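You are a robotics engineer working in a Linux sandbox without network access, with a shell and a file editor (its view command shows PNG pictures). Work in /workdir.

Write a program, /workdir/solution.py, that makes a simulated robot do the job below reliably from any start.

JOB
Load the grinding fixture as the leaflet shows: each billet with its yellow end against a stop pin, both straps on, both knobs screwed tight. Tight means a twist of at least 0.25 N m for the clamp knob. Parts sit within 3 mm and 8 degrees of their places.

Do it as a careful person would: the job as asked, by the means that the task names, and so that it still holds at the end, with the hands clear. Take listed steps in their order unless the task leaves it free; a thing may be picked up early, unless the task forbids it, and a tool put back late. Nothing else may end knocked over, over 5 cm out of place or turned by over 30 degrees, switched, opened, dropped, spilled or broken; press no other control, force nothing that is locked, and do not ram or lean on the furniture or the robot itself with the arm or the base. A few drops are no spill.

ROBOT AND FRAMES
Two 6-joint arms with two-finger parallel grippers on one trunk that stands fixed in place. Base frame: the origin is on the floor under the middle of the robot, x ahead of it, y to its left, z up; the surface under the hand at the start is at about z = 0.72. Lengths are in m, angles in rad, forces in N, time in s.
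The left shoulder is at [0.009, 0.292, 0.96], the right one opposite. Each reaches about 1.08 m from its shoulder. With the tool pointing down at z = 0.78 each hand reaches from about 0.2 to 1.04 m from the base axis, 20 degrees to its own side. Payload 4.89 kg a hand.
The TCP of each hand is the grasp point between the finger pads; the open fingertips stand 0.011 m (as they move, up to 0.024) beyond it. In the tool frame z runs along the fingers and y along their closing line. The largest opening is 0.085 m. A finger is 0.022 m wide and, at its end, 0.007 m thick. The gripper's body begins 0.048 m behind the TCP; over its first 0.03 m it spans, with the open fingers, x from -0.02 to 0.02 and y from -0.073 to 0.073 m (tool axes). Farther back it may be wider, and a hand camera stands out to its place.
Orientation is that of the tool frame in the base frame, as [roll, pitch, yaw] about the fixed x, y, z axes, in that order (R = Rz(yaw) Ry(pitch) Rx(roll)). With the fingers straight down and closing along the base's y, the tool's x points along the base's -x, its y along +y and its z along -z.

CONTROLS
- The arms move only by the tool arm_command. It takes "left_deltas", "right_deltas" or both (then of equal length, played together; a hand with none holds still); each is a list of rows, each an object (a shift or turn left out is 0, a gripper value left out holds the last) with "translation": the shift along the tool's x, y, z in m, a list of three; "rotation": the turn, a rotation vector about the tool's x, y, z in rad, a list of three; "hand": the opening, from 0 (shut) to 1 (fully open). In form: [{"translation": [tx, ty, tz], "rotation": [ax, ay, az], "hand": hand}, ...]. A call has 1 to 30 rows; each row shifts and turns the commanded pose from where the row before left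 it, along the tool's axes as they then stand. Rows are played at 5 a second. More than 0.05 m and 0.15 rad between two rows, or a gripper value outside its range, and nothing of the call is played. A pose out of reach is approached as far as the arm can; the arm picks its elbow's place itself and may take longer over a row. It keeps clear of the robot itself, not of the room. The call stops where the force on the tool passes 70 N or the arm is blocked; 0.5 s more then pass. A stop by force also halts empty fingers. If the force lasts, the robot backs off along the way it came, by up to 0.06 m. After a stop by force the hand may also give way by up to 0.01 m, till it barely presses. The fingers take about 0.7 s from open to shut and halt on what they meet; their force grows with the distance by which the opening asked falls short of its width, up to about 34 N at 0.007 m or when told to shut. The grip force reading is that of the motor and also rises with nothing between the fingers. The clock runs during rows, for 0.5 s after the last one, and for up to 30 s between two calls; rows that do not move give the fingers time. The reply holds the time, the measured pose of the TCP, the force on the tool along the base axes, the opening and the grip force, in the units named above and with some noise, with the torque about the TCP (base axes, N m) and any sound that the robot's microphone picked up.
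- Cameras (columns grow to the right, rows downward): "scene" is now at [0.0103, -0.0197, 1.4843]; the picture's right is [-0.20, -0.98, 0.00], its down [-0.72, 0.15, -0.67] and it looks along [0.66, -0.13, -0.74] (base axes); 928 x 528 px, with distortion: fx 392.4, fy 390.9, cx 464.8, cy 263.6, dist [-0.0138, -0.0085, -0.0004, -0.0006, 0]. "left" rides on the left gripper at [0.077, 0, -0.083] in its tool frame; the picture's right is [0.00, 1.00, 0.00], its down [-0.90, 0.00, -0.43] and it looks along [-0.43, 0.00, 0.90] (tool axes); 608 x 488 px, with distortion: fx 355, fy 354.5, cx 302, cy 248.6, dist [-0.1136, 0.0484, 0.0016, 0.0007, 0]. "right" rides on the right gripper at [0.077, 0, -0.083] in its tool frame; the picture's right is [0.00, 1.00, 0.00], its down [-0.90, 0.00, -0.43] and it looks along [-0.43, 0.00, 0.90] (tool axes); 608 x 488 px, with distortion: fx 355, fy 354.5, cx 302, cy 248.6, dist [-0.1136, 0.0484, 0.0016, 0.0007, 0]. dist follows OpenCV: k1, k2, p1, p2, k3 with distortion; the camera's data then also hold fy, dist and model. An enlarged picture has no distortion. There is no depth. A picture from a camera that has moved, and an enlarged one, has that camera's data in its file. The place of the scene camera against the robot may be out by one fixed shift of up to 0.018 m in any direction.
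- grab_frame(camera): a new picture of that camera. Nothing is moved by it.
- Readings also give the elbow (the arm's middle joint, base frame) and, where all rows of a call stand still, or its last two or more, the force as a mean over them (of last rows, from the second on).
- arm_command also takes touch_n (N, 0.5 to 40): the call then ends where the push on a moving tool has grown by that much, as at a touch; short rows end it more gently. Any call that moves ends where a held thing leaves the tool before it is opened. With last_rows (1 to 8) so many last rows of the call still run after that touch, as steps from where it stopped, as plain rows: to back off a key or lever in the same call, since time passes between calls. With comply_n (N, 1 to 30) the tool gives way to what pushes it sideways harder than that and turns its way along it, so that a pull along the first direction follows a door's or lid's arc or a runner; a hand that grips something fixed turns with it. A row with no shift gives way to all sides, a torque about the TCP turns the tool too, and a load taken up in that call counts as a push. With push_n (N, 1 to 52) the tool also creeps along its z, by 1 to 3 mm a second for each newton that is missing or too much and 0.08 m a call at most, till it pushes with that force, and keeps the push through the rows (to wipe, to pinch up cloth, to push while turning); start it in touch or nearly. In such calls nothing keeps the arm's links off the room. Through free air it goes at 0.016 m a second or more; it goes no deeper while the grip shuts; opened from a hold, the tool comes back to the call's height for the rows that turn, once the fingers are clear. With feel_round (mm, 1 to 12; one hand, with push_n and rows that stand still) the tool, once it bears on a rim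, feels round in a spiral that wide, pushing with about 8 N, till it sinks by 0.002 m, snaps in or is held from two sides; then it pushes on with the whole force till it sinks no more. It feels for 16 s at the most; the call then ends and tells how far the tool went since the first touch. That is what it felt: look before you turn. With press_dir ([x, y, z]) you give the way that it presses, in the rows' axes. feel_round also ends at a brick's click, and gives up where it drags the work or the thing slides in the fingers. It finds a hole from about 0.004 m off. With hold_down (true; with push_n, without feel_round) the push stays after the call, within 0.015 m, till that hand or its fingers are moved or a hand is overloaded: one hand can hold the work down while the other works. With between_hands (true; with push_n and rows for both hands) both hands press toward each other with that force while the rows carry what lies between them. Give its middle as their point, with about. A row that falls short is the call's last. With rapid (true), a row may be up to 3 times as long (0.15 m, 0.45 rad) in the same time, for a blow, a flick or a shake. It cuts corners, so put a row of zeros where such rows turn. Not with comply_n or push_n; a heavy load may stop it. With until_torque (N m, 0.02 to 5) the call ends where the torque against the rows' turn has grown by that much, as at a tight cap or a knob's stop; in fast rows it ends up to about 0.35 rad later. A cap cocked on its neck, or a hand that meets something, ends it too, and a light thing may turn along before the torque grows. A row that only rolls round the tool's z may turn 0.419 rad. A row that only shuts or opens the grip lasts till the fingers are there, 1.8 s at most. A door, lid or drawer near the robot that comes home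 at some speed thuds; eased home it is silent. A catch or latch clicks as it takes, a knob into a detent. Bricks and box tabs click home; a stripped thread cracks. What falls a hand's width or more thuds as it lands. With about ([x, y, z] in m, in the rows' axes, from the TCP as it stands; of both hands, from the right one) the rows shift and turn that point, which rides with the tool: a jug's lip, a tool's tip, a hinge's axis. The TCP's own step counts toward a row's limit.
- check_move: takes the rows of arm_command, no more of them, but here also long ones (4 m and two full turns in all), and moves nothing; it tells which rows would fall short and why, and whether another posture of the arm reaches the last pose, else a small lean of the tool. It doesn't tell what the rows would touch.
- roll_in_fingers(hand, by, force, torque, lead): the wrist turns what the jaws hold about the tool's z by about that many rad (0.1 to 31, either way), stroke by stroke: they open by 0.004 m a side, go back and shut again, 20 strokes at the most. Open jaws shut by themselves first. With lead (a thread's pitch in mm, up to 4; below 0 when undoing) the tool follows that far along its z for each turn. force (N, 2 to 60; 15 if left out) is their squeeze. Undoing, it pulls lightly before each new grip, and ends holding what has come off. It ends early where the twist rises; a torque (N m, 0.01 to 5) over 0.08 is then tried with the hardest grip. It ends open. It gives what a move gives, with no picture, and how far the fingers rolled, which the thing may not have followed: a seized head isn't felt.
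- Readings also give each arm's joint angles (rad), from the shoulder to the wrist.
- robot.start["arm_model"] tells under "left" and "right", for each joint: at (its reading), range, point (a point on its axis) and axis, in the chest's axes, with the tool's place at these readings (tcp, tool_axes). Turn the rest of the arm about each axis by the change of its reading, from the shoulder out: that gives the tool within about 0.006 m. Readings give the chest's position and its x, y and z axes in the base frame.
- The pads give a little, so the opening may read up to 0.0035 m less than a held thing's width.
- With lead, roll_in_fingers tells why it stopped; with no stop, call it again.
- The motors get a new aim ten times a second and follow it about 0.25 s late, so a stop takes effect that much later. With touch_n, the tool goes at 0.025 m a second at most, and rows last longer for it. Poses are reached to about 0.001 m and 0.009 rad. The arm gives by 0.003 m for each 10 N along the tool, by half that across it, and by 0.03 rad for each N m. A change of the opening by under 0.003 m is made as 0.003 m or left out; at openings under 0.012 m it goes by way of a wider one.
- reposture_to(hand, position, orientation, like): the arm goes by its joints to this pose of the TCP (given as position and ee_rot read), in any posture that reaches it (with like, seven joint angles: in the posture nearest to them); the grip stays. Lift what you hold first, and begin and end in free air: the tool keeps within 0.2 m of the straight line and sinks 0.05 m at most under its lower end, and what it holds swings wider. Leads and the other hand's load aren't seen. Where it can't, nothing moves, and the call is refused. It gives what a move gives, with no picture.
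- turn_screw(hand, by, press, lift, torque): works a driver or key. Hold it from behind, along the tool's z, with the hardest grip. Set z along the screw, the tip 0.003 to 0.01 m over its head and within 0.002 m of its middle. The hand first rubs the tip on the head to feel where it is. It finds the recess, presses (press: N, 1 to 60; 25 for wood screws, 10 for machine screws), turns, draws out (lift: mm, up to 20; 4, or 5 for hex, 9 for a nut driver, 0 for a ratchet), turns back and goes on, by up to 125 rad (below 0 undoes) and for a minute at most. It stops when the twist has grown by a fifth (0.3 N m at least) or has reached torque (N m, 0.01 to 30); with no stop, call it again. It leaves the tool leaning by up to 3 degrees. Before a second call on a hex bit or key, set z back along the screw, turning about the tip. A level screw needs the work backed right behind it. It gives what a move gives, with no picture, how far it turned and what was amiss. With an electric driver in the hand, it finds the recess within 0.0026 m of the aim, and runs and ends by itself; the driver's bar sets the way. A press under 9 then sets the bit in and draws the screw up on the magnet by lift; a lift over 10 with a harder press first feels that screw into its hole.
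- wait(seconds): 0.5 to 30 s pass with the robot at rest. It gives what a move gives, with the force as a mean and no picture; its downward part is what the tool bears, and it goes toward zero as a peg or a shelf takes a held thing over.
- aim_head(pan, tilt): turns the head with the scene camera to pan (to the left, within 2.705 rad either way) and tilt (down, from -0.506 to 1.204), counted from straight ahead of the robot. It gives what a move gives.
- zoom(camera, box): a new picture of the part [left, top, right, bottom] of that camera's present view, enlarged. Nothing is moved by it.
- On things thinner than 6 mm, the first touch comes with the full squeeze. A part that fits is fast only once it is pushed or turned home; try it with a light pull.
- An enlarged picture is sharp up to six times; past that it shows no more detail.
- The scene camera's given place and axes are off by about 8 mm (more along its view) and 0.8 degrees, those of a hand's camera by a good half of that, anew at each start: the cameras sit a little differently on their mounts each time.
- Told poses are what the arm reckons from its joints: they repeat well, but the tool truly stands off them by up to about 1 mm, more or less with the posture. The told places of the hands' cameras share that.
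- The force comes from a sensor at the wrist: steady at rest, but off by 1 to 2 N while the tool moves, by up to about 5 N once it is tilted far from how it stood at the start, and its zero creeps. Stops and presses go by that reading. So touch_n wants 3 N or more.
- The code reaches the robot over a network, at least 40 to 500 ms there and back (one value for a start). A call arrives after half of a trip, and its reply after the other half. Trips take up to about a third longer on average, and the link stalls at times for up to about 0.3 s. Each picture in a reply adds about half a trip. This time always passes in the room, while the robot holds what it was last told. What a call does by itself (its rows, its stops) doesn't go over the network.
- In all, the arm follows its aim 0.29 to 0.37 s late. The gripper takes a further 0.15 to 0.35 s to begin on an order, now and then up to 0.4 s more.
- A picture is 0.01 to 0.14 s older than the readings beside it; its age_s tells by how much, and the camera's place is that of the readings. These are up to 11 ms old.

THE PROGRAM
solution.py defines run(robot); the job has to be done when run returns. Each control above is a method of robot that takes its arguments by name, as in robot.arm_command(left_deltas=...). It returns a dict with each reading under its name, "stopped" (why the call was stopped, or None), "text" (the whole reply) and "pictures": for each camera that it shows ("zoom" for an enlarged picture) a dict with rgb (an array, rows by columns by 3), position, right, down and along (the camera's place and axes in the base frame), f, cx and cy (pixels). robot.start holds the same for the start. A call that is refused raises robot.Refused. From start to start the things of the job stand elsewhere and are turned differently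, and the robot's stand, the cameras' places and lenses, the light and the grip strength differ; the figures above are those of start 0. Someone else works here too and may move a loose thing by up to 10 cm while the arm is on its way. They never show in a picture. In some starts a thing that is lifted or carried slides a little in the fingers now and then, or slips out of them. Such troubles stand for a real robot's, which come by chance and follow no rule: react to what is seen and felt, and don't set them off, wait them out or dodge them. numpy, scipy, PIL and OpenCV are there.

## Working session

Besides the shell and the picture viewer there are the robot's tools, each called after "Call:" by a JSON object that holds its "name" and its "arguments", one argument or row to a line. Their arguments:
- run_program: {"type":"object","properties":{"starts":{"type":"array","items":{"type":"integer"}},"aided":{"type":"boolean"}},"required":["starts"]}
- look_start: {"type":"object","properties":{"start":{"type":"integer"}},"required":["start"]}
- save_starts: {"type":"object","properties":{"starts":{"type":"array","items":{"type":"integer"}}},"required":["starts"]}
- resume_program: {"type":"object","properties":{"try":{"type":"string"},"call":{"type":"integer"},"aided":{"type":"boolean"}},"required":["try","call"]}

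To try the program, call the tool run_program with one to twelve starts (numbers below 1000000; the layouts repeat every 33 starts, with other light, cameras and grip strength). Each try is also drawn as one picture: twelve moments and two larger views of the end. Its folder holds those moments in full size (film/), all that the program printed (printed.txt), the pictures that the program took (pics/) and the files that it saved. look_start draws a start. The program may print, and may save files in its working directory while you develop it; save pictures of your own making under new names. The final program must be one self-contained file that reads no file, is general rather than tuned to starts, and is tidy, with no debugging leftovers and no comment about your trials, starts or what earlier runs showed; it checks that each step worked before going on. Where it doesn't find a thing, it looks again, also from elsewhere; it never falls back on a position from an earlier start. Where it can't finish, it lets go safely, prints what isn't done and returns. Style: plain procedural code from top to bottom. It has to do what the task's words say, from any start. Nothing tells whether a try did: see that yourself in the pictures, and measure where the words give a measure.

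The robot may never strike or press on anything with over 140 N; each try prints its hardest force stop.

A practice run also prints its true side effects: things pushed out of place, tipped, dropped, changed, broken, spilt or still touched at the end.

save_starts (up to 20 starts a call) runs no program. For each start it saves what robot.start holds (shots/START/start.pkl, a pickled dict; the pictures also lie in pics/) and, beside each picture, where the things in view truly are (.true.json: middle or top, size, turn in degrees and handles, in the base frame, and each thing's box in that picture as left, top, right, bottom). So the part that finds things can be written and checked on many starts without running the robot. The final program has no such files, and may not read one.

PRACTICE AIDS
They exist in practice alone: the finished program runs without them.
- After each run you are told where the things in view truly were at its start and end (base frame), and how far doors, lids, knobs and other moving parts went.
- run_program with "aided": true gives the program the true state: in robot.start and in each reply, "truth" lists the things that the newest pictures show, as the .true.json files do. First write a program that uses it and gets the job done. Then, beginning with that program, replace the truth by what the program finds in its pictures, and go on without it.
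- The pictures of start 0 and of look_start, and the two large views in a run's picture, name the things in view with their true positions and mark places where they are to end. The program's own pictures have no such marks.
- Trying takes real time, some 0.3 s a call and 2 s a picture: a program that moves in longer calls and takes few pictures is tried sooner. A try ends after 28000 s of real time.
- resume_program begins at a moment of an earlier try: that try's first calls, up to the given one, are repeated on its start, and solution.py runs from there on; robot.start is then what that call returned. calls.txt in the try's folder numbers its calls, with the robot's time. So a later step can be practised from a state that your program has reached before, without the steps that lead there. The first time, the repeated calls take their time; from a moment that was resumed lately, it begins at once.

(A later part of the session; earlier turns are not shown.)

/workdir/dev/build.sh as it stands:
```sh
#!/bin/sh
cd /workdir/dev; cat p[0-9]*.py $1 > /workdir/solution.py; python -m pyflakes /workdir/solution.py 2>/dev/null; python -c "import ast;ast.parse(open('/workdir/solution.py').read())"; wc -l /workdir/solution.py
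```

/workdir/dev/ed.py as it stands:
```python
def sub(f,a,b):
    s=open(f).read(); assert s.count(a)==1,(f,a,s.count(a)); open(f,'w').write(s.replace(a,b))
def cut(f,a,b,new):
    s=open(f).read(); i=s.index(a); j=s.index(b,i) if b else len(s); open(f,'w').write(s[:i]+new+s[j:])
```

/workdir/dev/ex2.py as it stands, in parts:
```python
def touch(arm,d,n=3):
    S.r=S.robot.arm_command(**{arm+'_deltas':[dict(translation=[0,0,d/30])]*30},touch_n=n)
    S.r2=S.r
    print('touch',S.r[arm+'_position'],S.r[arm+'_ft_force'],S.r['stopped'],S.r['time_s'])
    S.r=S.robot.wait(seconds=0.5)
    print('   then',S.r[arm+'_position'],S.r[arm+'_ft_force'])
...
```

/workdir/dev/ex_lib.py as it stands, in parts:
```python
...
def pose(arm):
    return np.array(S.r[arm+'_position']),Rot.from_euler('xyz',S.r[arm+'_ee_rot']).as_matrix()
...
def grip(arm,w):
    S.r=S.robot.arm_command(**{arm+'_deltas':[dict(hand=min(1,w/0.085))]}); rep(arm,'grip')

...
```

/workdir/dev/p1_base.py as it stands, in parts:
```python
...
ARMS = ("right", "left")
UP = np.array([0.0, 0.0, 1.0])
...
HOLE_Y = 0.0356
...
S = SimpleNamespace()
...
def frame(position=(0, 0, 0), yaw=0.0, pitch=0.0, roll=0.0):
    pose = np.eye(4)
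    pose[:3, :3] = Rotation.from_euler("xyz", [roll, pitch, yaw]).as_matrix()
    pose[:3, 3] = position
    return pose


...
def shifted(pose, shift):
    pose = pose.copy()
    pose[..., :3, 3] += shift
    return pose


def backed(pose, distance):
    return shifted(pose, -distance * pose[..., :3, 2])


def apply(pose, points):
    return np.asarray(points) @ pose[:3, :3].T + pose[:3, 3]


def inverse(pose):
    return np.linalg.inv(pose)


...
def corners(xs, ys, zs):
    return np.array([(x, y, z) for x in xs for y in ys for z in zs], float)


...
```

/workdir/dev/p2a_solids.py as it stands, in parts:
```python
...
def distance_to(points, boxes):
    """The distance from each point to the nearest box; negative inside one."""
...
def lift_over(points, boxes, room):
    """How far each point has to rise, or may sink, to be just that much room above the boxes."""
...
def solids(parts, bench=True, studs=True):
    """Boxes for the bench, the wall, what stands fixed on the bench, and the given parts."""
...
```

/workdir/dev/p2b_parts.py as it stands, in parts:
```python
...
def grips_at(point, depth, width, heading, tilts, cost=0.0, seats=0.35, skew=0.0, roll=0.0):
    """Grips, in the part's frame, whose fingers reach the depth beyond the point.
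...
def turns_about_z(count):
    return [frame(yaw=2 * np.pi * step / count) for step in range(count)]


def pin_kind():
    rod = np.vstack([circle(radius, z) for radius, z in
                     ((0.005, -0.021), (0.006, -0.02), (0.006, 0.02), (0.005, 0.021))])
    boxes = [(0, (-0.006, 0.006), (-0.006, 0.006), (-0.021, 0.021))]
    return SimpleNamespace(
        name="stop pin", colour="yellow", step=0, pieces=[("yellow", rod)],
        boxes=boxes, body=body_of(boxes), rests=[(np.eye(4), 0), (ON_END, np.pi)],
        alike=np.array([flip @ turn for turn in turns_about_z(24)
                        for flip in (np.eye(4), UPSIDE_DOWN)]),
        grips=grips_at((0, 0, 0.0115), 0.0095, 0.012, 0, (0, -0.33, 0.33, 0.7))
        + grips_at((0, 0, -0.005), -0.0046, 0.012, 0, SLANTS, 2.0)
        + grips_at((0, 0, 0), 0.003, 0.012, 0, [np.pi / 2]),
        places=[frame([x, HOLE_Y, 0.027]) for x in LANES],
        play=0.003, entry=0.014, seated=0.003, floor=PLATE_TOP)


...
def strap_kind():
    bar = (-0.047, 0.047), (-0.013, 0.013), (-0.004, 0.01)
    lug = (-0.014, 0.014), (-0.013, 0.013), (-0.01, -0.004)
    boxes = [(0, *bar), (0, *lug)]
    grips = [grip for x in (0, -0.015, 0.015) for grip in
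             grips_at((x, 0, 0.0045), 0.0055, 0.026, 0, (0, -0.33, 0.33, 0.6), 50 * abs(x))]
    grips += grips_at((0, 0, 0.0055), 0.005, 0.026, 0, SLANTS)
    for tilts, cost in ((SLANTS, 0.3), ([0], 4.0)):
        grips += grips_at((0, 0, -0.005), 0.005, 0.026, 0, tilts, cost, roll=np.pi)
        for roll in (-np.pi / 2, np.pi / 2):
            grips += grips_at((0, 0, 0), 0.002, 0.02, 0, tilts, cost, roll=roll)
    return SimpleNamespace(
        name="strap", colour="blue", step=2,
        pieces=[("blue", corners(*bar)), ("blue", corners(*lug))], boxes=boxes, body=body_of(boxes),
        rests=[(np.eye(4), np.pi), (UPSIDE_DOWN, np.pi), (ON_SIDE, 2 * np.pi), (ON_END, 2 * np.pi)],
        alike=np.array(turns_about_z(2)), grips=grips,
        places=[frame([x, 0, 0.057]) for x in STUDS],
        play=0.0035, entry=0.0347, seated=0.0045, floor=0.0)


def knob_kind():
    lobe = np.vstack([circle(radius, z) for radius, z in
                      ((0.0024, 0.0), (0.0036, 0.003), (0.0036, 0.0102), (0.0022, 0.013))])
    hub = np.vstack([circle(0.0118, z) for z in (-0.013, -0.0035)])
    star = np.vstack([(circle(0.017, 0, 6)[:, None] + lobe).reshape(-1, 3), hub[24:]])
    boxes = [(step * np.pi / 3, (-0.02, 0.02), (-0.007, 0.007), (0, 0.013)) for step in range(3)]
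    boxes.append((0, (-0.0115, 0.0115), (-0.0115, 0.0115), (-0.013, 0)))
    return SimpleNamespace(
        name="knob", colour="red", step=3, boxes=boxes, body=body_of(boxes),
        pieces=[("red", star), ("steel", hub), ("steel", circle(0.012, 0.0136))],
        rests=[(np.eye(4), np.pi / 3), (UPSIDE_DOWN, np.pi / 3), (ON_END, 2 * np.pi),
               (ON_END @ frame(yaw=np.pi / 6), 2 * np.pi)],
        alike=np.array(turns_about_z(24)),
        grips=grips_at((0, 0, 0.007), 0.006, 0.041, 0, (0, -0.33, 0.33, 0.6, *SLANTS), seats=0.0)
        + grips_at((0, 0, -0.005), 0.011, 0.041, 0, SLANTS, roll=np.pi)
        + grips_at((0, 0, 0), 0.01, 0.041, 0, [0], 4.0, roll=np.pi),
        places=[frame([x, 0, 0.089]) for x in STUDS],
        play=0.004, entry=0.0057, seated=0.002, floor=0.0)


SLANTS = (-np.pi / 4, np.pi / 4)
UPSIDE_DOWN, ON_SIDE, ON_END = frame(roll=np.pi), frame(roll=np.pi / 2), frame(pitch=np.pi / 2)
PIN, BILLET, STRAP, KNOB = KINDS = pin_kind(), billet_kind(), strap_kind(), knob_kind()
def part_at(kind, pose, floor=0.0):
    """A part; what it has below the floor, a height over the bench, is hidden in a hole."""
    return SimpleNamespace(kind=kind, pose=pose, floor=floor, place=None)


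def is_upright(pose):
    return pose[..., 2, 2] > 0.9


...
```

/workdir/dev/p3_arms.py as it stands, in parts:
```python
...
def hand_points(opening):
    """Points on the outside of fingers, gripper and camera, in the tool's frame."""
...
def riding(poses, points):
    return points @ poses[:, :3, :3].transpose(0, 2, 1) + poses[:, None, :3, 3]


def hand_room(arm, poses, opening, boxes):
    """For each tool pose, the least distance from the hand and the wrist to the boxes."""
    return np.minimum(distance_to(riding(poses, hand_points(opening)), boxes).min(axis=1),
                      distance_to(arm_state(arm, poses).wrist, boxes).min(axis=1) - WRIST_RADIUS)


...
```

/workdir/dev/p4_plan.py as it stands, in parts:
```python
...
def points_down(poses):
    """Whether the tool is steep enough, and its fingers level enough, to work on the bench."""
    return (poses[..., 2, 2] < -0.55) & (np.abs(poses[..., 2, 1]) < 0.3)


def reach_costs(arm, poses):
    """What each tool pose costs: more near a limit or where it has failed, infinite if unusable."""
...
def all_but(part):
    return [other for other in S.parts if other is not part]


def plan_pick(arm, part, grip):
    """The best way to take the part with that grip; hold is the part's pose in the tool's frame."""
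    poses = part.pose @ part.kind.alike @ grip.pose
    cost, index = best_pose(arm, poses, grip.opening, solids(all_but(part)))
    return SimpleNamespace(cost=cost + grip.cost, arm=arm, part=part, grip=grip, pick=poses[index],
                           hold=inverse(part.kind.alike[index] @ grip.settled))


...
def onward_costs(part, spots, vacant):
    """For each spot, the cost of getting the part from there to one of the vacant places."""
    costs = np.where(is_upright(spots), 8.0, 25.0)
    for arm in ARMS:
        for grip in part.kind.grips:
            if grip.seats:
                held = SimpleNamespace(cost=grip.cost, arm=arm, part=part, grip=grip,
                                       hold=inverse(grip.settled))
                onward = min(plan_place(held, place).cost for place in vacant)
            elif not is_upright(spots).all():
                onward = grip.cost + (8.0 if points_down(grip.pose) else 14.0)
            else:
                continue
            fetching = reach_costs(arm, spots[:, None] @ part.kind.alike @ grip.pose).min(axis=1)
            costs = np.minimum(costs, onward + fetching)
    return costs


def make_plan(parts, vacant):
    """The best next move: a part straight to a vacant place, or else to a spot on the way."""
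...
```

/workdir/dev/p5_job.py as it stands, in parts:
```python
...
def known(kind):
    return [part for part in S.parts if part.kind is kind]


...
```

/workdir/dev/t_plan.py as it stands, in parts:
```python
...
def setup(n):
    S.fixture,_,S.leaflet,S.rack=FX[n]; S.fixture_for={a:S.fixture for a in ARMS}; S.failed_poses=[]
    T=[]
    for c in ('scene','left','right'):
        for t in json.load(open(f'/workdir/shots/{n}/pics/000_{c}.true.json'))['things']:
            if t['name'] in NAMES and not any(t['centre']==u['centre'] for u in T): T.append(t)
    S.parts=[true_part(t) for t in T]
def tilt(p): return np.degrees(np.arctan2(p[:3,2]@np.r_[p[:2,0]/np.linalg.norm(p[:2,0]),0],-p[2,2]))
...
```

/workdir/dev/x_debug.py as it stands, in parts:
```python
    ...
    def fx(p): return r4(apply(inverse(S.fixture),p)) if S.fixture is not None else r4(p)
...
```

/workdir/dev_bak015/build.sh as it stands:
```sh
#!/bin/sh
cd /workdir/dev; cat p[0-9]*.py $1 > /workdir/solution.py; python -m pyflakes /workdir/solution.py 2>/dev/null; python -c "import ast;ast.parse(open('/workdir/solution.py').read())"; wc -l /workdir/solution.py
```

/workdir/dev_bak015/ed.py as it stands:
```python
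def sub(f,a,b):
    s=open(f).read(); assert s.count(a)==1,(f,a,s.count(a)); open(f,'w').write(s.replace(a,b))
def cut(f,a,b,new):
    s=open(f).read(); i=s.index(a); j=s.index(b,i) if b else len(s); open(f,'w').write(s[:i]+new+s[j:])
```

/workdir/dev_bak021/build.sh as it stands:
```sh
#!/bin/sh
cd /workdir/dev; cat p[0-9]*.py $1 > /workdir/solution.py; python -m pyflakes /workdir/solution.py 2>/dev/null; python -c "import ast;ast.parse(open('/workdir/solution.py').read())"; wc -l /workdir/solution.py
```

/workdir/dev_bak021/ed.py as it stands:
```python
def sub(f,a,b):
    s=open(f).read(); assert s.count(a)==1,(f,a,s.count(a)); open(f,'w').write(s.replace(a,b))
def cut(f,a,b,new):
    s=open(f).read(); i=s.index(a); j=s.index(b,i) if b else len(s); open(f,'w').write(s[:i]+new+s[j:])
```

```bash
cd /workdir/dev; python - <<'EOF'
from ed import *
f='p2b_parts.py'
sub(f,'''    return SimpleNamespace(
        name="stop pin"''','''    grips = grips_at((0, 0, 0.0115), 0.0095, 0.012, 0, (0, -0.33, 0.33, 0.7))
    grips += grips_at((0, 0, -0.005), -0.0046, 0.012, 0, SLANTS, 2.0)
    for off_centre in (0, 0.011, 0.02):
        grips += grips_at((0, 0, off_centre), 0.003, 0.012, 0, [np.pi / 2], 50 * off_centre)
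    for off_centre in (0, 0.008):
        grips += grips_at((off_centre, 0, 0), 0.003, 0.042, 0, [0], 4.0, roll=np.pi / 2)
    return SimpleNamespace(
        name="stop pin"''')
cut(f,"        grips=grips_at((0, 0, 0.0115)","        places=[frame([x, HOLE_Y, 0.027","")
sub(f,"        places=[frame([x, HOLE_Y, 0.027","        grips=grips, places=[frame([x, HOLE_Y, 0.027")
EOF
sed -n 1,25p t_plan.py; cat > t_drop.py <<'EOF'
exec(open('/workdir/dev/t_plan.py').read().split("if __name__")[0])
kind=KINDS[int(sys.argv[1])]; rng=np.random.default_rng(int(sys.argv[2])); N=int(sys.argv[3]); bad=0; tot=0
for it in range(N):
    n=int(rng.integers(20)); setup(n); S.parts=[p for p in S.parts if p.kind.step>=kind.step]
    for k in KINDS[:kind.step]:
        for i,pl in enumerate(k.places): p=part_at(k,S.fixture@pl); p.place=i; S.parts.append(p)
    mine=known(kind); nd=int(rng.integers(len(mine))); order=list(rng.permutation(len(mine)))
    for p,i in zip(mine[:nd],order): p.pose=S.fixture@kind.places[i]; p.place=int(i)
    vacant=[int(i) for i in order[nd:]]; q=mine[nd]; rest=kind.rests[1 if kind is PIN else int(rng.choice([0,0,1,2,3])%len(kind.rests))][0]
    boxes=solids(all_but(q),bench=False); allb=solids(all_but(q))
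    dense=np.vstack([apply(frame(yaw=y),corners(*[np.linspace(a,b,2+int((b-a)/0.003)) for a,b in lim])) for y,*lim in kind.boxes])
    while True:
        q.pose=S.fixture@frame([rng.uniform(-.17,.2),rng.uniform(-.08,.14),0.1],rng.uniform(0,7))@rest
        q.pose[2,3]+=lift_over(apply(q.pose,dense),allb,0.0002).max()
        pts=apply(q.pose,dense); touch=pts[distance_to(pts,allb)<0.001]
        if len(touch)>2:
            if cv2.pointPolygonTest(cv2.convexHull((touch[:,:2]*1000).astype('f4')),tuple(q.pose[:2,3]*1000),False)>0 and q.pose[2,3]<0.80: break
    how='free'
    if kind is PIN and rng.random()<0.6:   # roll until it meets something, and swing along it
        d=np.cross(UP,q.pose[:3,2])*rng.choice([-1,1])
        for _ in range(60):
            P=shifted(q.pose,d*0.002)
            if distance_to(apply(P,dense)+0.0005*UP,boxes).min()<0.0003:
                how='rolled'
                for _ in range(int(rng.choice([0,100]))):
                    c=[frame(q.pose[:3,3]+d*0.0003,a)@inverse(frame(q.pose[:3,3]))@q.pose for a in (-0.02,0.02)]
                    c=[P for P in c if distance_to(apply(P,dense)+0.0005*UP,boxes).min()>0.0002]
                    if not c: break
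                    q.pose=c[0]
                break
            if distance_to(P[:3,3][None],allb)[0]>0.008: break
            q.pose=P
    out=[how,fx(q.pose[:3,3]).round(3),'yaw %.0f'%(np.degrees(np.arctan2(*(inverse(S.fixture)@q.pose)[1::-1,2 if kind is PIN else 0]))%180),'z%.0f'%q.pose[2,2]]; tm=0; ok=False
    for _ in range(5):
        t=time.time(); p=make_plan([q],vacant); tm=max(tm,time.time()-t)
        if p is None: out.append('NONE'); break
        q.pose=p.target; out.append('%s%s:%.0f(%.1f)w%.0f'%(p.arm[0].upper(),'s' if p.place is None else p.place,tilt(p.pick),p.cost,p.grip.width*1000))
        if p.place is not None: ok=True; break
    tot+=1; bad+=not ok
    if not ok or len(sys.argv)>4: print(n,kind.name,'%.1fs'%tm,*out,flush=True)
print(kind.name,'bad',bad,'of',tot)
EOF
(timeout 500 python t_drop.py 0 1 60 > o1.txt 2>&1 &); timeout 500 python t_drop.py 0 2 14 v; sleep 100; cat o1.txt
```

```text
exec(open('/workdir/dev/lib.py').read())
import json
FX=pickle.load(open('fix.pkl','rb'))
def setup(n):
    S.fixture,_,S.leaflet,S.rack=FX[n]; S.fixture_for={a:S.fixture for a in ARMS}; S.failed_poses=[]
    T=[]
    for c in ('scene','left','right'):
        for t in json.load(open(f'/workdir/shots/{n}/pics/000_{c}.true.json'))['things']:
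            if t['name'] in NAMES and not any(t['centre']==u['centre'] for u in T): T.append(t)
    S.parts=[true_part(t) for t in T]
def tilt(p): return np.degrees(np.arctan2(p[:3,2]@np.r_[p[:2,0]/np.linalg.norm(p[:2,0]),0],-p[2,2]))
def simulate(verbose=True):
    out=[];tm=0
    for kind in KINDS:
        loose=[p for p in S.parts if p.kind is kind]; vacant=list(range(len(kind.places)))
        for _ in range(10):
            if not vacant or not loose: break
            t=time.time(); p=make_plan(loose,vacant); tm=max(tm,time.time()-t)
            if p is None:
                out.append('NONE %s %s'%(kind.name,[apply(inverse(S.fixture),q.pose[:3,3])[:2].round(2) for q in loose]))
                q=loose.pop(); q.pose=S.fixture@kind.places[vacant.pop()]; continue
            out.append('%s%s%s:%.0f(%.1f)'%(kind.name[-3],p.arm[0].upper(),'s' if p.place is None else p.place,tilt(p.pick),p.cost))
            p.part.pose=p.target
            if p.place is not None: p.part.place=p.place; vacant.remove(p.place); loose=[q for q in loose if q is not p.part]
    return out,tm
16 stop pin 1.3s free [-0.1   -0.068  0.006] yaw 110 z0 Ls:45(4.7)w12 R2:-0(0.3)w12
6 stop pin 1.0s free [-0.101 -0.004  0.034] yaw 25 z0 Ls:43(4.4)w12 R2:0(0.1)w12
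8 stop pin 1.2s rolled [0.164 0.022 0.006] yaw 98 z0 Rs:0(14.1)w42 Ls:-45(4.6)w12 L0:-0(0.3)w12
19 stop pin 2.0s rolled [0.016 0.03  0.026] yaw 161 z0 Ls:-0(14.1)w12 Ls:-45(4.6)w12 R3:-0(0.1)w12
8 stop pin 1.3s free [-0.09  -0.058  0.006] yaw 15 z0 Ls:45(5.1)w12 L1:0(0.3)w12
9 stop pin 1.0s rolled [0.046 0.079 0.006] yaw 163 z0 NONE
9 stop pin 1.9s rolled [-0.048  0.088  0.006] yaw 121 z0 Ls:0(14.6)w12 Ls:-45(4.7)w12 R3:-0(0.3)w12
12 stop pin 1.2s free [ 0.015 -0.135  0.006] yaw 119 z0 Ls:45(4.8)w12 R3:0(0.3)w12
16 stop pin 0.9s free [0.179 0.007 0.026] yaw 128 z0 Rs:-43(4.2)w12 R2:0(0.3)w12
7 stop pin 1.0s free [-0.117  0.228  0.006] yaw 26 z0 Ls:-45(5.2)w12 L3:0(0.3)w12
4 stop pin 1.1s free [-0.146 -0.039  0.006] yaw 3 z0 Ls:15(15.2)w42 Ls:45(4.9)w12 L2:0(0.3)w12
19 stop pin 1.0s free [0.139 0.045 0.026] yaw 138 z0 Ls:-43(4.7)w12 L0:-19(0.8)w12
16 stop pin 1.2s free [-0.154  0.114  0.006] yaw 44 z0 Ls:0(14.2)w42 Ls:45(4.9)w12 R2:-0(0.3)w12
19 stop pin 1.6s free [-0.063 -0.057  0.006] yaw 1 z0 Ls:-45(5.6)w12 L2:-0(0.3)w12
stop pin bad 1 of 14
0 stop pin 1.0s rolled [-0.138  0.187  0.006] yaw 3 z0 NONE
3 stop pin 0.6s free [0.184 0.13  0.006] yaw 139 z0 NONE
19 stop pin 0.9s free [-0.158  0.098  0.006] yaw 136 z0 NONE
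stop pin bad 3 of 60
```

```bash
cd /workdir/dev; python - <<'EOF'
from ed import *
f='t_drop.py'
sub(f,"        if p is None: out.append('NONE'); break\n",'''        if p is None:
            best=(-1,'unreachable'); bx=solids(all_but(q))
            for arm in ARMS:
                for g in kind.grips:
                    poses=q.pose@kind.alike@g.pose; ok_=np.isfinite(reach_costs(arm,poses))
                    if ok_.any():
                        room=np.minimum(hand_room(arm,poses[ok_],g.opening,bx),hand_room(arm,backed(poses[ok_],0.03),g.opening,bx)); j=room.argmax(); P=poses[ok_][j]
                        pts=riding(P[None],hand_points(g.opening))[0]; d=np.array([distance_to(pts,[b]) for b in bx]); b,k=np.unravel_index(d.argmin(),d.shape)
                        best=max(best,(round(room.max(),4),arm,'w',g.width,'tilt %.0f'%tilt(P),'box',int(b),str(hand_points(g.opening)[k])))
            out+=['NONE',best]; break
''')
EOF
(timeout 560 python t_drop.py 0 1 100 > o1.txt 2>&1 &); timeout 560 python t_drop.py 0 2 100; sleep 10; cat o1.txt
```

```text
9 stop pin 0.7s rolled [0.046 0.079 0.006] yaw 163 z0 NONE (np.float64(-0.0019), 'right', 'w', 0.042, 'tilt 15', 'box', 1, '[-0.011   0.0325  0.0093]')
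10 stop pin 0.6s rolled [-0.038  0.087  0.006] yaw 131 z0 NONE (np.float64(-0.0004), 'left', 'w', 0.012, 'tilt -0', 'box', 1, '[0.0075 0.024  0.0184]')
5 stop pin 1.0s rolled [-0.176  0.134  0.006] yaw 80 z0 NONE (np.float64(-0.0014), 'right', 'w', 0.042, 'tilt -45', 'box', 13, '[0.011  0.03   0.0193]')
13 stop pin 1.0s rolled [ 0.154 -0.117  0.006] yaw 62 z0 NONE (np.float64(-0.0004), 'right', 'w', 0.042, 'tilt -15', 'box', 32, '[ 0.011   0.03   -0.0057]')
11 stop pin 0.7s rolled [-0.127  0.08   0.006] yaw 159 z0 NONE (np.float64(-0.0008), 'left', 'w', 0.012, 'tilt -0', 'box', 13, '[-0.011  -0.0175  0.0244]')
8 stop pin 1.2s rolled [ 0.055 -0.043  0.006] yaw 21 z0 NONE (np.float64(-0.0009), 'right', 'w', 0.042, 'tilt 0', 'box', 1, '[-0.011  -0.0325  0.0213]')
stop pin bad 6 of 100
0 stop pin 0.9s rolled [-0.138  0.187  0.006] yaw 3 z0 NONE (np.float64(0.0003), 'right', 'w', 0.042, 'tilt 45', 'box', 4, '[0.011  0.037  0.0193]')
3 stop pin 0.7s free [0.184 0.13  0.006] yaw 139 z0 NONE (np.float64(0.0002), 'right', 'w', 0.012, 'tilt -0', 'box', 3, '[0.0075 0.024  0.0184]')
19 stop pin 1.1s free [-0.158  0.098  0.006] yaw 136 z0 NONE (np.float64(-0.0024), 'left', 'w', 0.012, 'tilt 43', 'box', 13, '[-0.011  -0.0175  0.0244]')
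16 stop pin 0.6s rolled [0.048 0.08  0.006] yaw 21 z0 NONE (np.float64(-0.0004), 'left', 'w', 0.042, 'tilt 0', 'box', 1, '[-0.011  -0.0325  0.0213]')
7 stop pin 0.8s rolled [ 0.156 -0.014  0.006] yaw 36 z0 NONE (np.float64(0.0001), 'right', 'w', 0.042, 'tilt -15', 'box', 1, '[-0.011   0.03    0.0193]')
12 stop pin 0.7s rolled [0.068 0.207 0.006] yaw 32 z0 NONE (np.float64(-0.0016), 'right', 'w', 0.042, 'tilt -45', 'box', 4, '[-0.011  -0.037   0.0193]')
14 stop pin 0.3s rolled [-0.193  0.073  0.006] yaw 118 z0 NONE (np.float64(-0.0129), 'left', 'w', 0.012, 'tilt -48', 'box', 13, '[0.011  0.022  0.0239]')
17 stop pin 1.0s rolled [-0.186  0.128  0.006] yaw 91 z0 NONE (np.float64(-0.0044), 'left', 'w', 0.012, 'tilt 43', 'box', 22, '[ 0.0075 -0.024   0.0184]')
stop pin bad 8 of 100
```

```bash
cd /workdir/dev; python - <<'EOF'
from ed import *
f='p2b_parts.py'
cut(f,"    for off_centre in (0, 0.011","    return SimpleNamespace(\n        name=\"stop pin\"",'''    for skew in (0, -0.35, 0.35):
        for z in (0, 0.011, 0.019):
            grips += grips_at((0, 0, z), 0.003, 0.012, SIDEWAYS, [0], 50 * z, -1, skew, SIDEWAYS)
        for x in (0, 0.008):
            grips += grips_at((x, 0, 0), 0.003, 0.042, 0, [0], 4.0, -1, skew, SIDEWAYS)
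''')
sub(f,"SLANTS = (-np.pi / 4, np.pi / 4)","SLANTS, SIDEWAYS = (-np.pi / 4, np.pi / 4), np.pi / 2")
sub(f,"for roll in (-np.pi / 2, np.pi / 2):","for roll in (-SIDEWAYS, SIDEWAYS):")
EOF
(timeout 570 python t_drop.py 0 1 70 > o1.txt 2>&1 &); timeout 570 python t_drop.py 0 2 70; sleep 5; cat o1.txt
```

```text
5 stop pin 1.7s rolled [-0.176  0.134  0.006] yaw 80 z0 NONE (np.float64(-0.0014), 'right', 'w', 0.042, 'tilt -45', 'box', 13, '[0.011  0.03   0.0193]')
stop pin bad 1 of 70
0 stop pin 1.9s rolled [-0.138  0.187  0.006] yaw 3 z0 NONE (np.float64(0.0003), 'right', 'w', 0.042, 'tilt 45', 'box', 4, '[0.011  0.037  0.0193]')
19 stop pin 1.7s free [-0.158  0.098  0.006] yaw 136 z0 NONE (np.float64(-0.0024), 'left', 'w', 0.012, 'tilt 43', 'box', 13, '[-0.011  -0.0175  0.0244]')
stop pin bad 2 of 70
```

```bash
cd /workdir/dev; (timeout 570 python t_drop.py 1 1 40 > o1.txt 2>&1 &); timeout 280 python t_drop.py 2 2 50; timeout 280 python t_drop.py 3 2 50; cat o1.txt
```

```text
12 strap 0.8s free [0.086 0.116 0.013] yaw 97 z0 NONE (np.float64(-0.0055), 'left', 'w', 0.02, 'tilt 45', 'box', 33, '[-0.054  0.    -0.08 ]')
1 strap 0.8s free [-0.134  0.016  0.03 ] yaw 90 z1 NONE (np.float64(-0.0061), 'left', 'w', 0.026, 'tilt 0', 'box', 30, '[-0.0075  0.031   0.0176]')
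4 strap 0.8s free [-0.117  0.128  0.01 ] yaw 26 z1 NONE (-1, 'unreachable')
strap bad 3 of 50
16 knob 2.4s free [ 0.115 -0.066  0.021] yaw 164 z0 Ls:-45(11.3)w41 Ls:-45(11.2)w41 Ls:-45(11.2)w41 Ls:-45(11.2)w41 Ls:-45(11.2)w41
12 knob 2.7s free [-0.099  0.041  0.068] yaw 116 z0 NONE (np.float64(-0.0015), 'right', 'w', 0.041, 'tilt -45', 'box', 17, '[ 0.02  -0.006 -0.048]')
12 knob 2.4s free [0.004 0.049 0.04 ] yaw 71 z0 NONE (np.float64(-0.0064), 'right', 'w', 0.041, 'tilt 43', 'box', 26, '[-0.011   0.0295  0.0075]')
7 knob 2.6s free [0.04  0.131 0.021] yaw 15 z0 NONE (np.float64(-0.0044), 'left', 'w', 0.041, 'tilt 43', 'box', 27, '[-0.054  0.02  -0.08 ]')
2 knob 2.7s free [-0.061  0.063  0.041] yaw 112 z0 NONE (np.float64(-0.0029), 'right', 'w', 0.041, 'tilt -56', 'box', 21, '[0.     0.032  0.0094]')
3 knob 2.3s free [-0.103  0.082  0.021] yaw 162 z0 NONE (np.float64(-0.003), 'left', 'w', 0.041, 'tilt 43', 'box', 28, '[-0.02   0.055 -0.048]')
11 knob 2.1s free [-0.125  0.099  0.021] yaw 5 z0 NONE (np.float64(-0.0001), 'left', 'w', 0.041, 'tilt 43', 'box', 28, '[-0.054  0.02  -0.08 ]')
10 knob 2.7s free [-0.122  0.054  0.041] yaw 147 z0 NONE (np.float64(-0.0054), 'left', 'w', 0.041, 'tilt 43', 'box', 24, '[-0.011   0.032   0.0094]')
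17 knob 2.5s free [ 0.063 -0.078  0.021] yaw 168 z0 Ls:-45(11.4)w41 Ls:-45(11.2)w41 Ls:-45(11.2)w41 Ls:-45(11.2)w41 Ls:-45(11.2)w41
15 knob 2.6s free [-0.152  0.065  0.02 ] yaw 174 z0 NONE (np.float64(-0.0013), 'right', 'w', 0.041, 'tilt -43', 'box', 24, '[ 0.0135  0.041  -0.0206]')
10 knob 2.3s free [-0.099  0.102  0.02 ] yaw 149 z0 NONE (np.float64(-0.0024), 'left', 'w', 0.041, 'tilt 45', 'box', 20, '[-0.0135 -0.055  -0.0206]')
knob bad 11 of 50
billet bad 0 of 40
```

```bash
cd /workdir/dev; python - <<'EOF'
from ed import *
f='p2b_parts.py'
cut(f,'''        grips=grips_at((0, 0, 0.007), 0.006, 0.041''','''        places=[frame([x, 0, 0.089])''','')
sub(f,'''        alike=np.array(turns_about_z(24)),
''','''        alike=np.array(turns_about_z(24)), grips=grips,
''')
sub(f,'''    return SimpleNamespace(
        name="knob"''','''    grips = grips_at((0, 0, 0.007), 0.006, 0.041, 0, (0, -0.33, 0.33, 0.6, *SLANTS), seats=0.0)
    grips += grips_at((0, 0, -0.005), 0.011, 0.041, 0, SLANTS, roll=np.pi)
    grips += grips_at((0, 0, 0), 0.01, 0.041, 0, [0], 4.0, roll=np.pi)
    grips += grips_at((0, 0, 0.007), 0.006, 0.041, SIDEWAYS, [0], 4.0, roll=SIDEWAYS)
    grips += grips_at((0, 0, 0), 0.0, 0.026, 0, [0], 4.0, roll=SIDEWAYS)
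    return SimpleNamespace(
        name="knob"''')
EOF
cat > t_b.py <<'EOF'
exec(open('/workdir/dev/t_plan.py').read().split("if __name__")[0])
kind=KNOB; setup(16); S.parts=[p for p in S.parts if p.kind.step>=kind.step]
for k in KINDS[:kind.step]:
    for i,pl in enumerate(k.places): p=part_at(k,S.fixture@pl); p.place=i; S.parts.append(p)
q=known(KNOB)[1]; known(KNOB)[0].pose=S.fixture@KNOB.places[0]
q.pose=S.fixture@frame([0.115,-0.066,0.021],np.radians(164))@kind.rests[3][0]
for _ in range(3):
    p=make_plan([q],[1]); q.pose=p.target; print(p.cost,p.arm,fx(q.pose[:3,3]),(inverse(S.fixture)@q.pose)[:3,2])
    if p.place is not None: break
    bx=solids(all_but(q))
    for arm in ARMS:
      for g in kind.grips[::2]:
        poses=q.pose@kind.alike@g.pose; ok_=np.isfinite(reach_costs(arm,poses))
        if ok_.any():
            room=hand_room(arm,poses[ok_],g.opening,bx); j=room.argmax(); P=poses[ok_][j]
            pts=riding(P[None],hand_points(g.opening))[0]; d=np.array([distance_to(pts,[b]) for b in bx]); b,k=np.unravel_index(d.argmin(),d.shape)
            print('   ',round(room.max(),4),arm,points_down(g.pose),'w',g.width,'tilt %.0f'%tilt(P),'box',int(b),d.min().round(4),str(hand_points(g.opening)[k]),plan_pick(arm,q,g).cost)
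EOF
python t_b.py
```

```text
12.597085126609041 right [ 0.12   -0.17    0.0208] [-0.5    0.866  0.   ]
    0.0111 right True w 0.041 tilt 45 box 13 0.0111 [-0.011   0.0295  0.0195] 1.5779506430733286
    0.0075 right False w 0.041 tilt -45 box 13 0.0075 [0.011  0.0295 0.0195] 1.5836172998694011
    0.0227 right False w 0.026 tilt 0 box 13 0.0227 [-0.011   0.022   0.0223] 4.31522145542849
    -0.0044 left True w 0.041 tilt -56 box 1 -0.0044 [ 0.093  0.013 -0.11 ] inf
    0.0111 left True w 0.041 tilt 45 box 13 0.0111 [-0.011   0.0295  0.0195] 1.7234661032027156
    -0.0063 left True w 0.041 tilt -43 box 26 -0.0063 [ 0.093  0.    -0.11 ] inf
    0.0075 left False w 0.041 tilt 45 box 13 0.0075 [-0.011   0.0295  0.0195] 2.078470621936496
    0.0075 left False w 0.041 tilt -45 box 13 0.0075 [0.011  0.0295 0.0195] 1.8485201950507457
    0.018 left False w 0.041 tilt -0 box 13 0.018 [-0.011   0.0295  0.0195] 4.525566303979182
    0.0227 left False w 0.026 tilt 0 box 13 0.0227 [-0.011   0.022   0.0223] 4.623046407955085
1.6256311893191202 right [ 0.12  -0.17   0.013] [0. 0. 1.]
    0.0172 right True w 0.041 tilt 0 box 13 0.0172 [-0.011   0.0295  0.0195] 0.013031236851273715
    0.0138 right True w 0.041 tilt -19 box 13 0.0138 [0.011  0.0295 0.0195] 0.674130771143907
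    0.0138 right True w 0.041 tilt 19 box 13 0.0138 [-0.011   0.0295  0.0195] 0.6709366151565668
    0.0115 right True w 0.041 tilt 34 box 13 0.0115 [-0.011   0.0295  0.0195] 1.208804546044099
    0.0102 right True w 0.041 tilt -45 box 13 0.0102 [0.011  0.0295 0.0195] 1.5835775315409968
    0.0102 right True w 0.041 tilt 45 box 13 0.0102 [-0.011   0.0295  0.0195] 1.578010128473327
    0.0172 left True w 0.041 tilt 0 box 13 0.0172 [-0.011   0.0295  0.0195] 0.016330892166922593
    0.0138 left True w 0.041 tilt -19 box 13 0.0138 [0.011  0.0295 0.0195] 0.6776222847685442
    0.0138 left True w 0.041 tilt 19 box 13 0.0138 [-0.011   0.0295  0.0195] 0.6737596414827295
    0.0115 left True w 0.041 tilt 34 box 13 0.0115 [-0.011   0.0295  0.0195] 1.2111042271698547
    0.0102 left True w 0.041 tilt -45 box 13 0.0102 [0.011  0.0295 0.0195] 1.5866136301812641
    0.0102 left True w 0.041 tilt 45 box 13 0.0102 [-0.011   0.0295  0.0195] 1.6362160553457339
0.027078833424002576 left [0.066 0.    0.089] [0. 0. 1.]
```

```bash
cd /workdir/dev; python - <<'EOF'
from ed import *
f='p4_plan.py'
sub(f,'''    costs = np.where(is_upright(spots), 8.0, 25.0)
''','''    costs, boxes = np.where(is_upright(spots), 8.0, 25.0), solids(all_but(part))
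''')
sub(f,'''            fetching = reach_costs(arm, spots[:, None] @ part.kind.alike @ grip.pose).min(axis=1)
            costs = np.minimum(costs, onward + fetching)
''','''            poses = spots[:, None] @ part.kind.alike @ grip.pose
            totals = onward + reach_costs(arm, poses)
            better = np.flatnonzero(totals.min(axis=1) < costs - 0.1)
            poses = poses[better, totals[better].argmin(axis=1)]
            better = better[hand_room(arm, poses, grip.opening, boxes) > 0.003]
            costs[better] = totals[better].min(axis=1)
''')
EOF
(timeout 570 python t_plan.py > o1.txt 2>&1 &); timeout 500 python t_drop.py 3 2 50;  cat o1.txt | cut -c1-230
```

```text
knob bad 0 of 50
0 12 -135 3.3s pR0:-0(0.2) pR1:0(0.2) pR2:-0(0.2) pR3:-0(0.2) lL3:-0(0.8) lL2:0(1.1) lLs:-45(3.3) lL1:-0(0.8) lLs:-45(6.6) lR0:-0(1.3) rR0:0(0.4) rR1:0(0.4) nR0:-0(0.0) nR1:-0(0.0)
1 12 -135 1.8s pR1:0(0.1) pR2:0(0.1) pR3:-0(0.1) pL0:-0(0.3) lL3:0(1.0) lL2:-0(1.5) lL1:-0(1.6) lLs:19(2.3) lL0:-0(0.9) rR1:-0(0.1) rR0:-0(0.3) nL0:-0(0.0) nR1:0(0.0)
2 12 -135 1.8s pR2:-0(0.1) pR3:-0(0.1) pR1:-0(0.3) pR0:-19(0.7) lL3:-0(0.9) lL2:-0(1.2) lLs:-19(2.6) lL0:0(1.4) lLs:-45(7.4) lL1:-0(0.8) rR1:-0(0.3) rL0:-0(0.5) nR1:0(0.0) nL0:-0(0.1)
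3 12 -135 1.5s pR2:-0(0.1) pR3:-0(0.1) pR1:-0(0.3) pR0:-19(0.7) lL3:-0(0.9) lL2:-0(0.9) lLs:-0(1.7) lL1:-0(0.8) lRs:45(3.7) lL0:0(0.9) rR1:0(0.2) rL0:-0(0.6) nR1:0(0.0) nL0:-0(0.1)
4 12 -135 1.8s pR3:0(0.1) pL0:-0(0.2) pL1:-0(0.3) pL2:-0(0.3) lL3:-0(1.1) lL0:0(1.5) lLs:-45(2.7) lL2:-0(0.9) lLs:-32(3.0) lL1:0(1.4) rR1:-0(0.1) rL0:0(0.6) nL1:0(0.0) nL0:-0(0.0)
5 12 -135 1.4s pR1:-0(0.1) pR2:0(0.1) pR3:-0(0.3) pL0:-0(0.3) lL3:-0(1.1) lL2:-0(1.2) lLs:19(2.2) lL1:0(0.8) lLs:-32(4.2) lL0:0(1.2) rR1:-0(0.1) rL0:0(0.6) nL0:0(0.0) nL1:0(0.0)
6 12 -135 2.6s pR2:-0(0.2) pR3:0(0.3) pR1:-0(0.3) pRs:-45(5.2) pR0:-19(0.7) lL3:-0(0.9) lL2:-0(1.0) lLs:-45(2.7) lL1:-0(0.8) lLs:-32(2.7) lL0:0(1.4) rR1:-0(0.2) rL0:0(0.6) nL1:0(0.0) nL0:0(0.1)
7 12 -90 0.9s pR1:0(0.3) pR2:0(0.3) pR3:0(0.3) pR0:-19(0.8) lR3:-0(0.8) lL0:-0(0.9) lL1:0(0.9) lL2:0(1.5) rR0:0(0.4) rR1:0(1.1) nL0:-0(0.0) nR1:-0(0.1)
8 12 -135 1.3s pR2:0(0.1) pR3:0(0.1) pL0:-0(0.3) pL1:-0(0.3) lL3:-0(1.0) lL2:-0(1.0) lLs:-19(2.2) lL0:0(1.4) lLs:-45(3.1) lL1:-0(0.9) rR1:0(0.1) rL0:0(0.6) nR1:0(0.0) nL0:0(0.0)
9 12 -90 0.9s pR3:0(0.3) pR2:0(0.8) pR1:-19(1.0) pR0:-19(1.4) lL0:-0(0.7) lL1:-0(0.9) lL2:0(1.3) lL3:0(1.4) rR1:-0(0.6) rL0:19(2.7) nL1:0(0.0) nL0:0(0.1)
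10 12 -135 1.2s pR3:0(0.1) pL0:-0(0.2) pL1:-0(0.3) pL2:-0(0.3) lL3:-0(0.9) lL2:-0(1.4) lL1:-19(1.9) lL0:-19(2.5) rR1:-0(0.1) rL0:0(0.4) nL1:-0(0.0) nL0:0(0.0)
11 12 -136 1.7s pR3:0(0.1) pL0:-0(0.2) pL1:-0(0.3) pL2:-0(0.3) lL3:-0(1.1) lL2:-0(1.4) lL1:-19(1.7) lLs:-45(6.6) lL0:0(1.3) rR1:0(0.1) rL0:-0(0.6) nL1:-0(0.0) nL0:-0(0.1)
12 12 -90 12.8s pR3:0(0.3) pR2:0(0.8) pR1:-19(1.0) pR0:-19(1.4) lL0:-0(0.8) lL1:-0(0.8) lL2:0(1.0) lL3:0(1.5) rR1:0(0.6) rL0:0(0.7) nR1:0(0.0) nRs:-0(0.1) nL0:0(0.0)
13 12 -135 1.7s pR1:0(0.1) pR2:-0(0.1) pR3:0(0.1) pL0:-0(0.3) lL3:-0(0.9) lL2:-0(0.9) lL1:-0(1.4) lLs:19(2.5) lL0:-0(0.9) rR0:-0(0.1) rR1:0(0.1) nL0:-0(0.0) nR1:-0(0.0)
14 12 -134 1.5s pR1:-0(0.1) pR2:-0(0.1) pR3:-0(0.1) pL0:-0(0.3) lL3:0(1.0) lL2:-0(1.3) lL0:0(1.4) lL1:-19(1.5) rR1:-0(0.1) rL0:-0(0.4) nL0:-0(0.0) nR1:0(0.0)
15 12 -135 1.5s pR1:0(0.1) pR2:0(0.1) pR3:0(0.1) pL0:-0(0.3) lL3:0(0.9) lL2:-19(1.7) lL1:-0(2.0) lLs:45(4.0) lL0:-0(0.9) rR0:-0(0.1) rR1:-0(0.2) nR1:0(0.0) nL0:-0(0.0)
16 12 -92 1.0s pR2:0(0.3) pR3:-0(0.3) pR1:-19(0.9) pR0:-19(1.0) lL0:-0(0.8) lL1:-0(0.9) lL2:-0(0.9) lL3:0(1.4) rL1:-0(0.5) rL0:-19(1.3) nL1:-0(0.0) nL0:-0(0.1)
17 12 -134 2.3s pR1:-0(0.1) pR2:-0(0.1) pR3:0(0.1) pL0:-0(0.3) lL3:-0(0.8) lL2:-0(1.3) lLs:-32(3.0) lL0:0(1.4) lLs:-45(3.1) lL1:-0(0.8) rR1:0(0.3) rR0:0(0.4) nL0:0(0.0) nR1:0(0.0)
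18 12 -136 1.2s pR2:-0(0.1) pR3:-0(0.1) pL1:-0(0.3) pL0:-0(0.6) lL3:-0(0.9) lL2:-0(1.0) lL1:-0(1.2) lLs:-45(3.1) lL0:-0(1.3) rR1:-0(0.2) rL0:0(0.5) nL0:-0(0.0) nR1:0(0.0)
19 12 -135 2.7s pR3:0(0.1) pL2:-0(0.3) pL1:-0(0.5) pL0:-19(0.8) lL3:-0(1.0) lL2:-0(1.0) lLs:-45(3.4) lL1:0(0.9) lLs:-45(7.8) lL0:-0(1.3) rR1:0(0.2) rL0:0(0.6) nL1:0(0.0) nL0:-0(0.0)
```

```bash
cd /workdir/runs; awk '$1>=994 && $1<=1085' 022_start3/trace.txt | grep -v "^   *[0-9None]* .*sh " | cut -c1-260 | head -40; grep "PLAN" 014_start6/trace.txt | head -6 | cut -c1-170
```

```text
  994.4   #387 zoom[115] scene survey
  994.4   #388 zoom[116] scene survey
  994.4 SURVEY strap filled [0, 1] parts 12 
  994.4   #389 zoom[117] scene survey
  994.4   #390 zoom[118] scene survey
  994.4 SURVEY knob filled [] parts 12 
  994.4 PLAN ('right', 'knob', [0.1505, -0.1623, 0.0206], '->', None, [0.15, -0.17, 0.013], 'cost 1.6', 'tilt 45', 'skew 0', 'open 0.059', 'stretch 0.779')
  994.4   #391 arm_ r 18  [0.104, -0.1524, 0.0807] F [-1.3, 0.4, 1.1] w 0.0587  
 1012.4 TROUBLE in reach_for the right hand didn't get where it should (None)
 1012.4   #392 arm_ r 1  [0.1041, -0.1523, 0.0807] F [-1.4, 0.2, 1.1] w 0.0709  
 1013.9   #393 arm_ r 4  [0.1082, -0.1515, 0.1127] F [-1.1, 0.2, 0.1] w 0.0709  
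 1015.5 TROUBLE in let_go the right hand didn't get where it should (None)
 1015.5 PRINT Trying again: the right hand didn't get where it should (None)
 1015.5   #394 arm_ r 17  [0.6324, -0.0213, 0.3288] F [0.2, 1.0, -0.4] w 0.0709  
 1020.0   #395 zoom[119] scene survey
 1020.0   #396 zoom[120] scene survey
 1020.0 SURVEY knob filled [] parts 12 
 1020.0 PLAN ('right', 'knob', [0.1503, -0.1622, 0.0206], '->', None, [0.15, -0.17, 0.013], 'cost 2.0', 'tilt 46', 'skew 0', 'open 0.059', 'stretch 0.775')
 1020.0   #397 arm_ r 18  [0.103, -0.1354, 0.0825] F [-1.2, 0.4, 1.1] w 0.0587  
 1035.3 TROUBLE in reach_for the right hand didn't get where it should (None)
 1035.3   #398 arm_ r 1  [0.1033, -0.1352, 0.0823] F [-1.3, 0.4, 1.1] w 0.0709  
 1036.8   #399 arm_ r 3  [0.1087, -0.1266, 0.1132] F [-1.1, 0.4, 0.3] w 0.0709  
 1038.3 TROUBLE in let_go the right hand didn't get where it should (None)
 1038.3 PRINT Trying again: the right hand didn't get where it should (None)
 1038.3   #400 arm_ r 17  [0.6316, -0.0181, 0.329] F [0.1, 0.9, -0.5] w 0.0709  
 1042.7   #401 zoom[121] scene survey
 1042.7   #402 zoom[122] scene survey
 1042.7   #403 arm_ r 17  [0.0529, -0.0013, 0.2034] F [-0.1, 0.3, 0.0] w 0.0853  
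 1050.8   #404 zoom[123] right search
 1050.8   #405 arm_ r 18  [0.0018, 0.0326, 0.2142] F [-0.1, 0.8, 0.4] w 0.0853  
 1056.5   #406 zoom[124] right search
 1056.5   #407 arm_ r 19  [0.6308, -0.0173, 0.3313] F [0.2, 1.3, 0.2] w 0.0853  
 1063.5   #408 arm_ l 20  [-0.0018, 0.0275, 0.2115] F [0.3, 2.0, 0.8] w 0.0853  
 1069.2   #409 zoom[125] left search
 1069.2   #410 arm_ l 18  [0.0298, -0.0223, 0.2055] F [-0.1, 0.2, 0.2] w 0.0853  
 1074.9   #411 zoom[126] left search
 1074.9   #412 arm_ l 19  [-0.0773, -0.653, 0.3299] F [-1.0, 0.0, 0.1] w 0.0853  
 1080.8 SEARCH done
 1080.8 SURVEY knob filled [] parts 11 
 1080.8 PLAN ('left', 'knob', [0.1502, -0.1617, 0.0206], '->', None, [0.15, -0.17, 0.013], 'cost 2.2', 'tilt 45', 'skew 0', 'open 0.059', 'stretch 0.665')
   55.8 PLAN ('right', 'stop pin', [0.2938, 0.1756, 0.022], '->', 2, [0.034, 0.0356, 0.027], 'cost 0.1', 'tilt 0', 'skew 0', 'open 0.030', 'stretch 0.555')
   87.5 PLAN ('right', 'stop pin', [0.2545, 0.0664, 0.022], '->', 3, [0.098, 0.0356, 0.027], 'cost 0.3', 'tilt 0', 'skew 0', 'open 0.030', 'stretch 0.527')
  116.3 PLAN ('right', 'stop pin', [0.2819, 0.0909, 0.026], '->', 1, [-0.034, 0.0356, 0.027], 'cost 0.3', 'tilt 0', 'skew 0', 'open 0.030', 'stretch 0.516')
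  164.3 PLAN ('right', 'stop pin', [0.111, 0.1233, 0.007], '->', None, [-0.0, -0.1, 0.021], 'cost 5.4', 'tilt 45', 'skew 0', 'open 0.030', 'stretch 0.686')
  196.7 PLAN ('right', 'stop pin', [0.0062, -0.1028, 0.022], '->', 0, [-0.098, 0.0356, 0.027], 'cost 0.7', 'tilt 19', 'skew 0', 'open 0.030', 'stretch 0.631')
  226.7 PLAN ('left', 'billet', [-0.1174, -0.1111, 0.0175], '->', 1, [-0.0352, -0.0073, 0.0375], 'cost 0.6', 'tilt 0', 'skew 0', 'open 0.051', 'stretch 0.675')
```

```bash
cd /workdir/dev; ./build.sh x_debug.py
```

```text
1524 /workdir/solution.py
```

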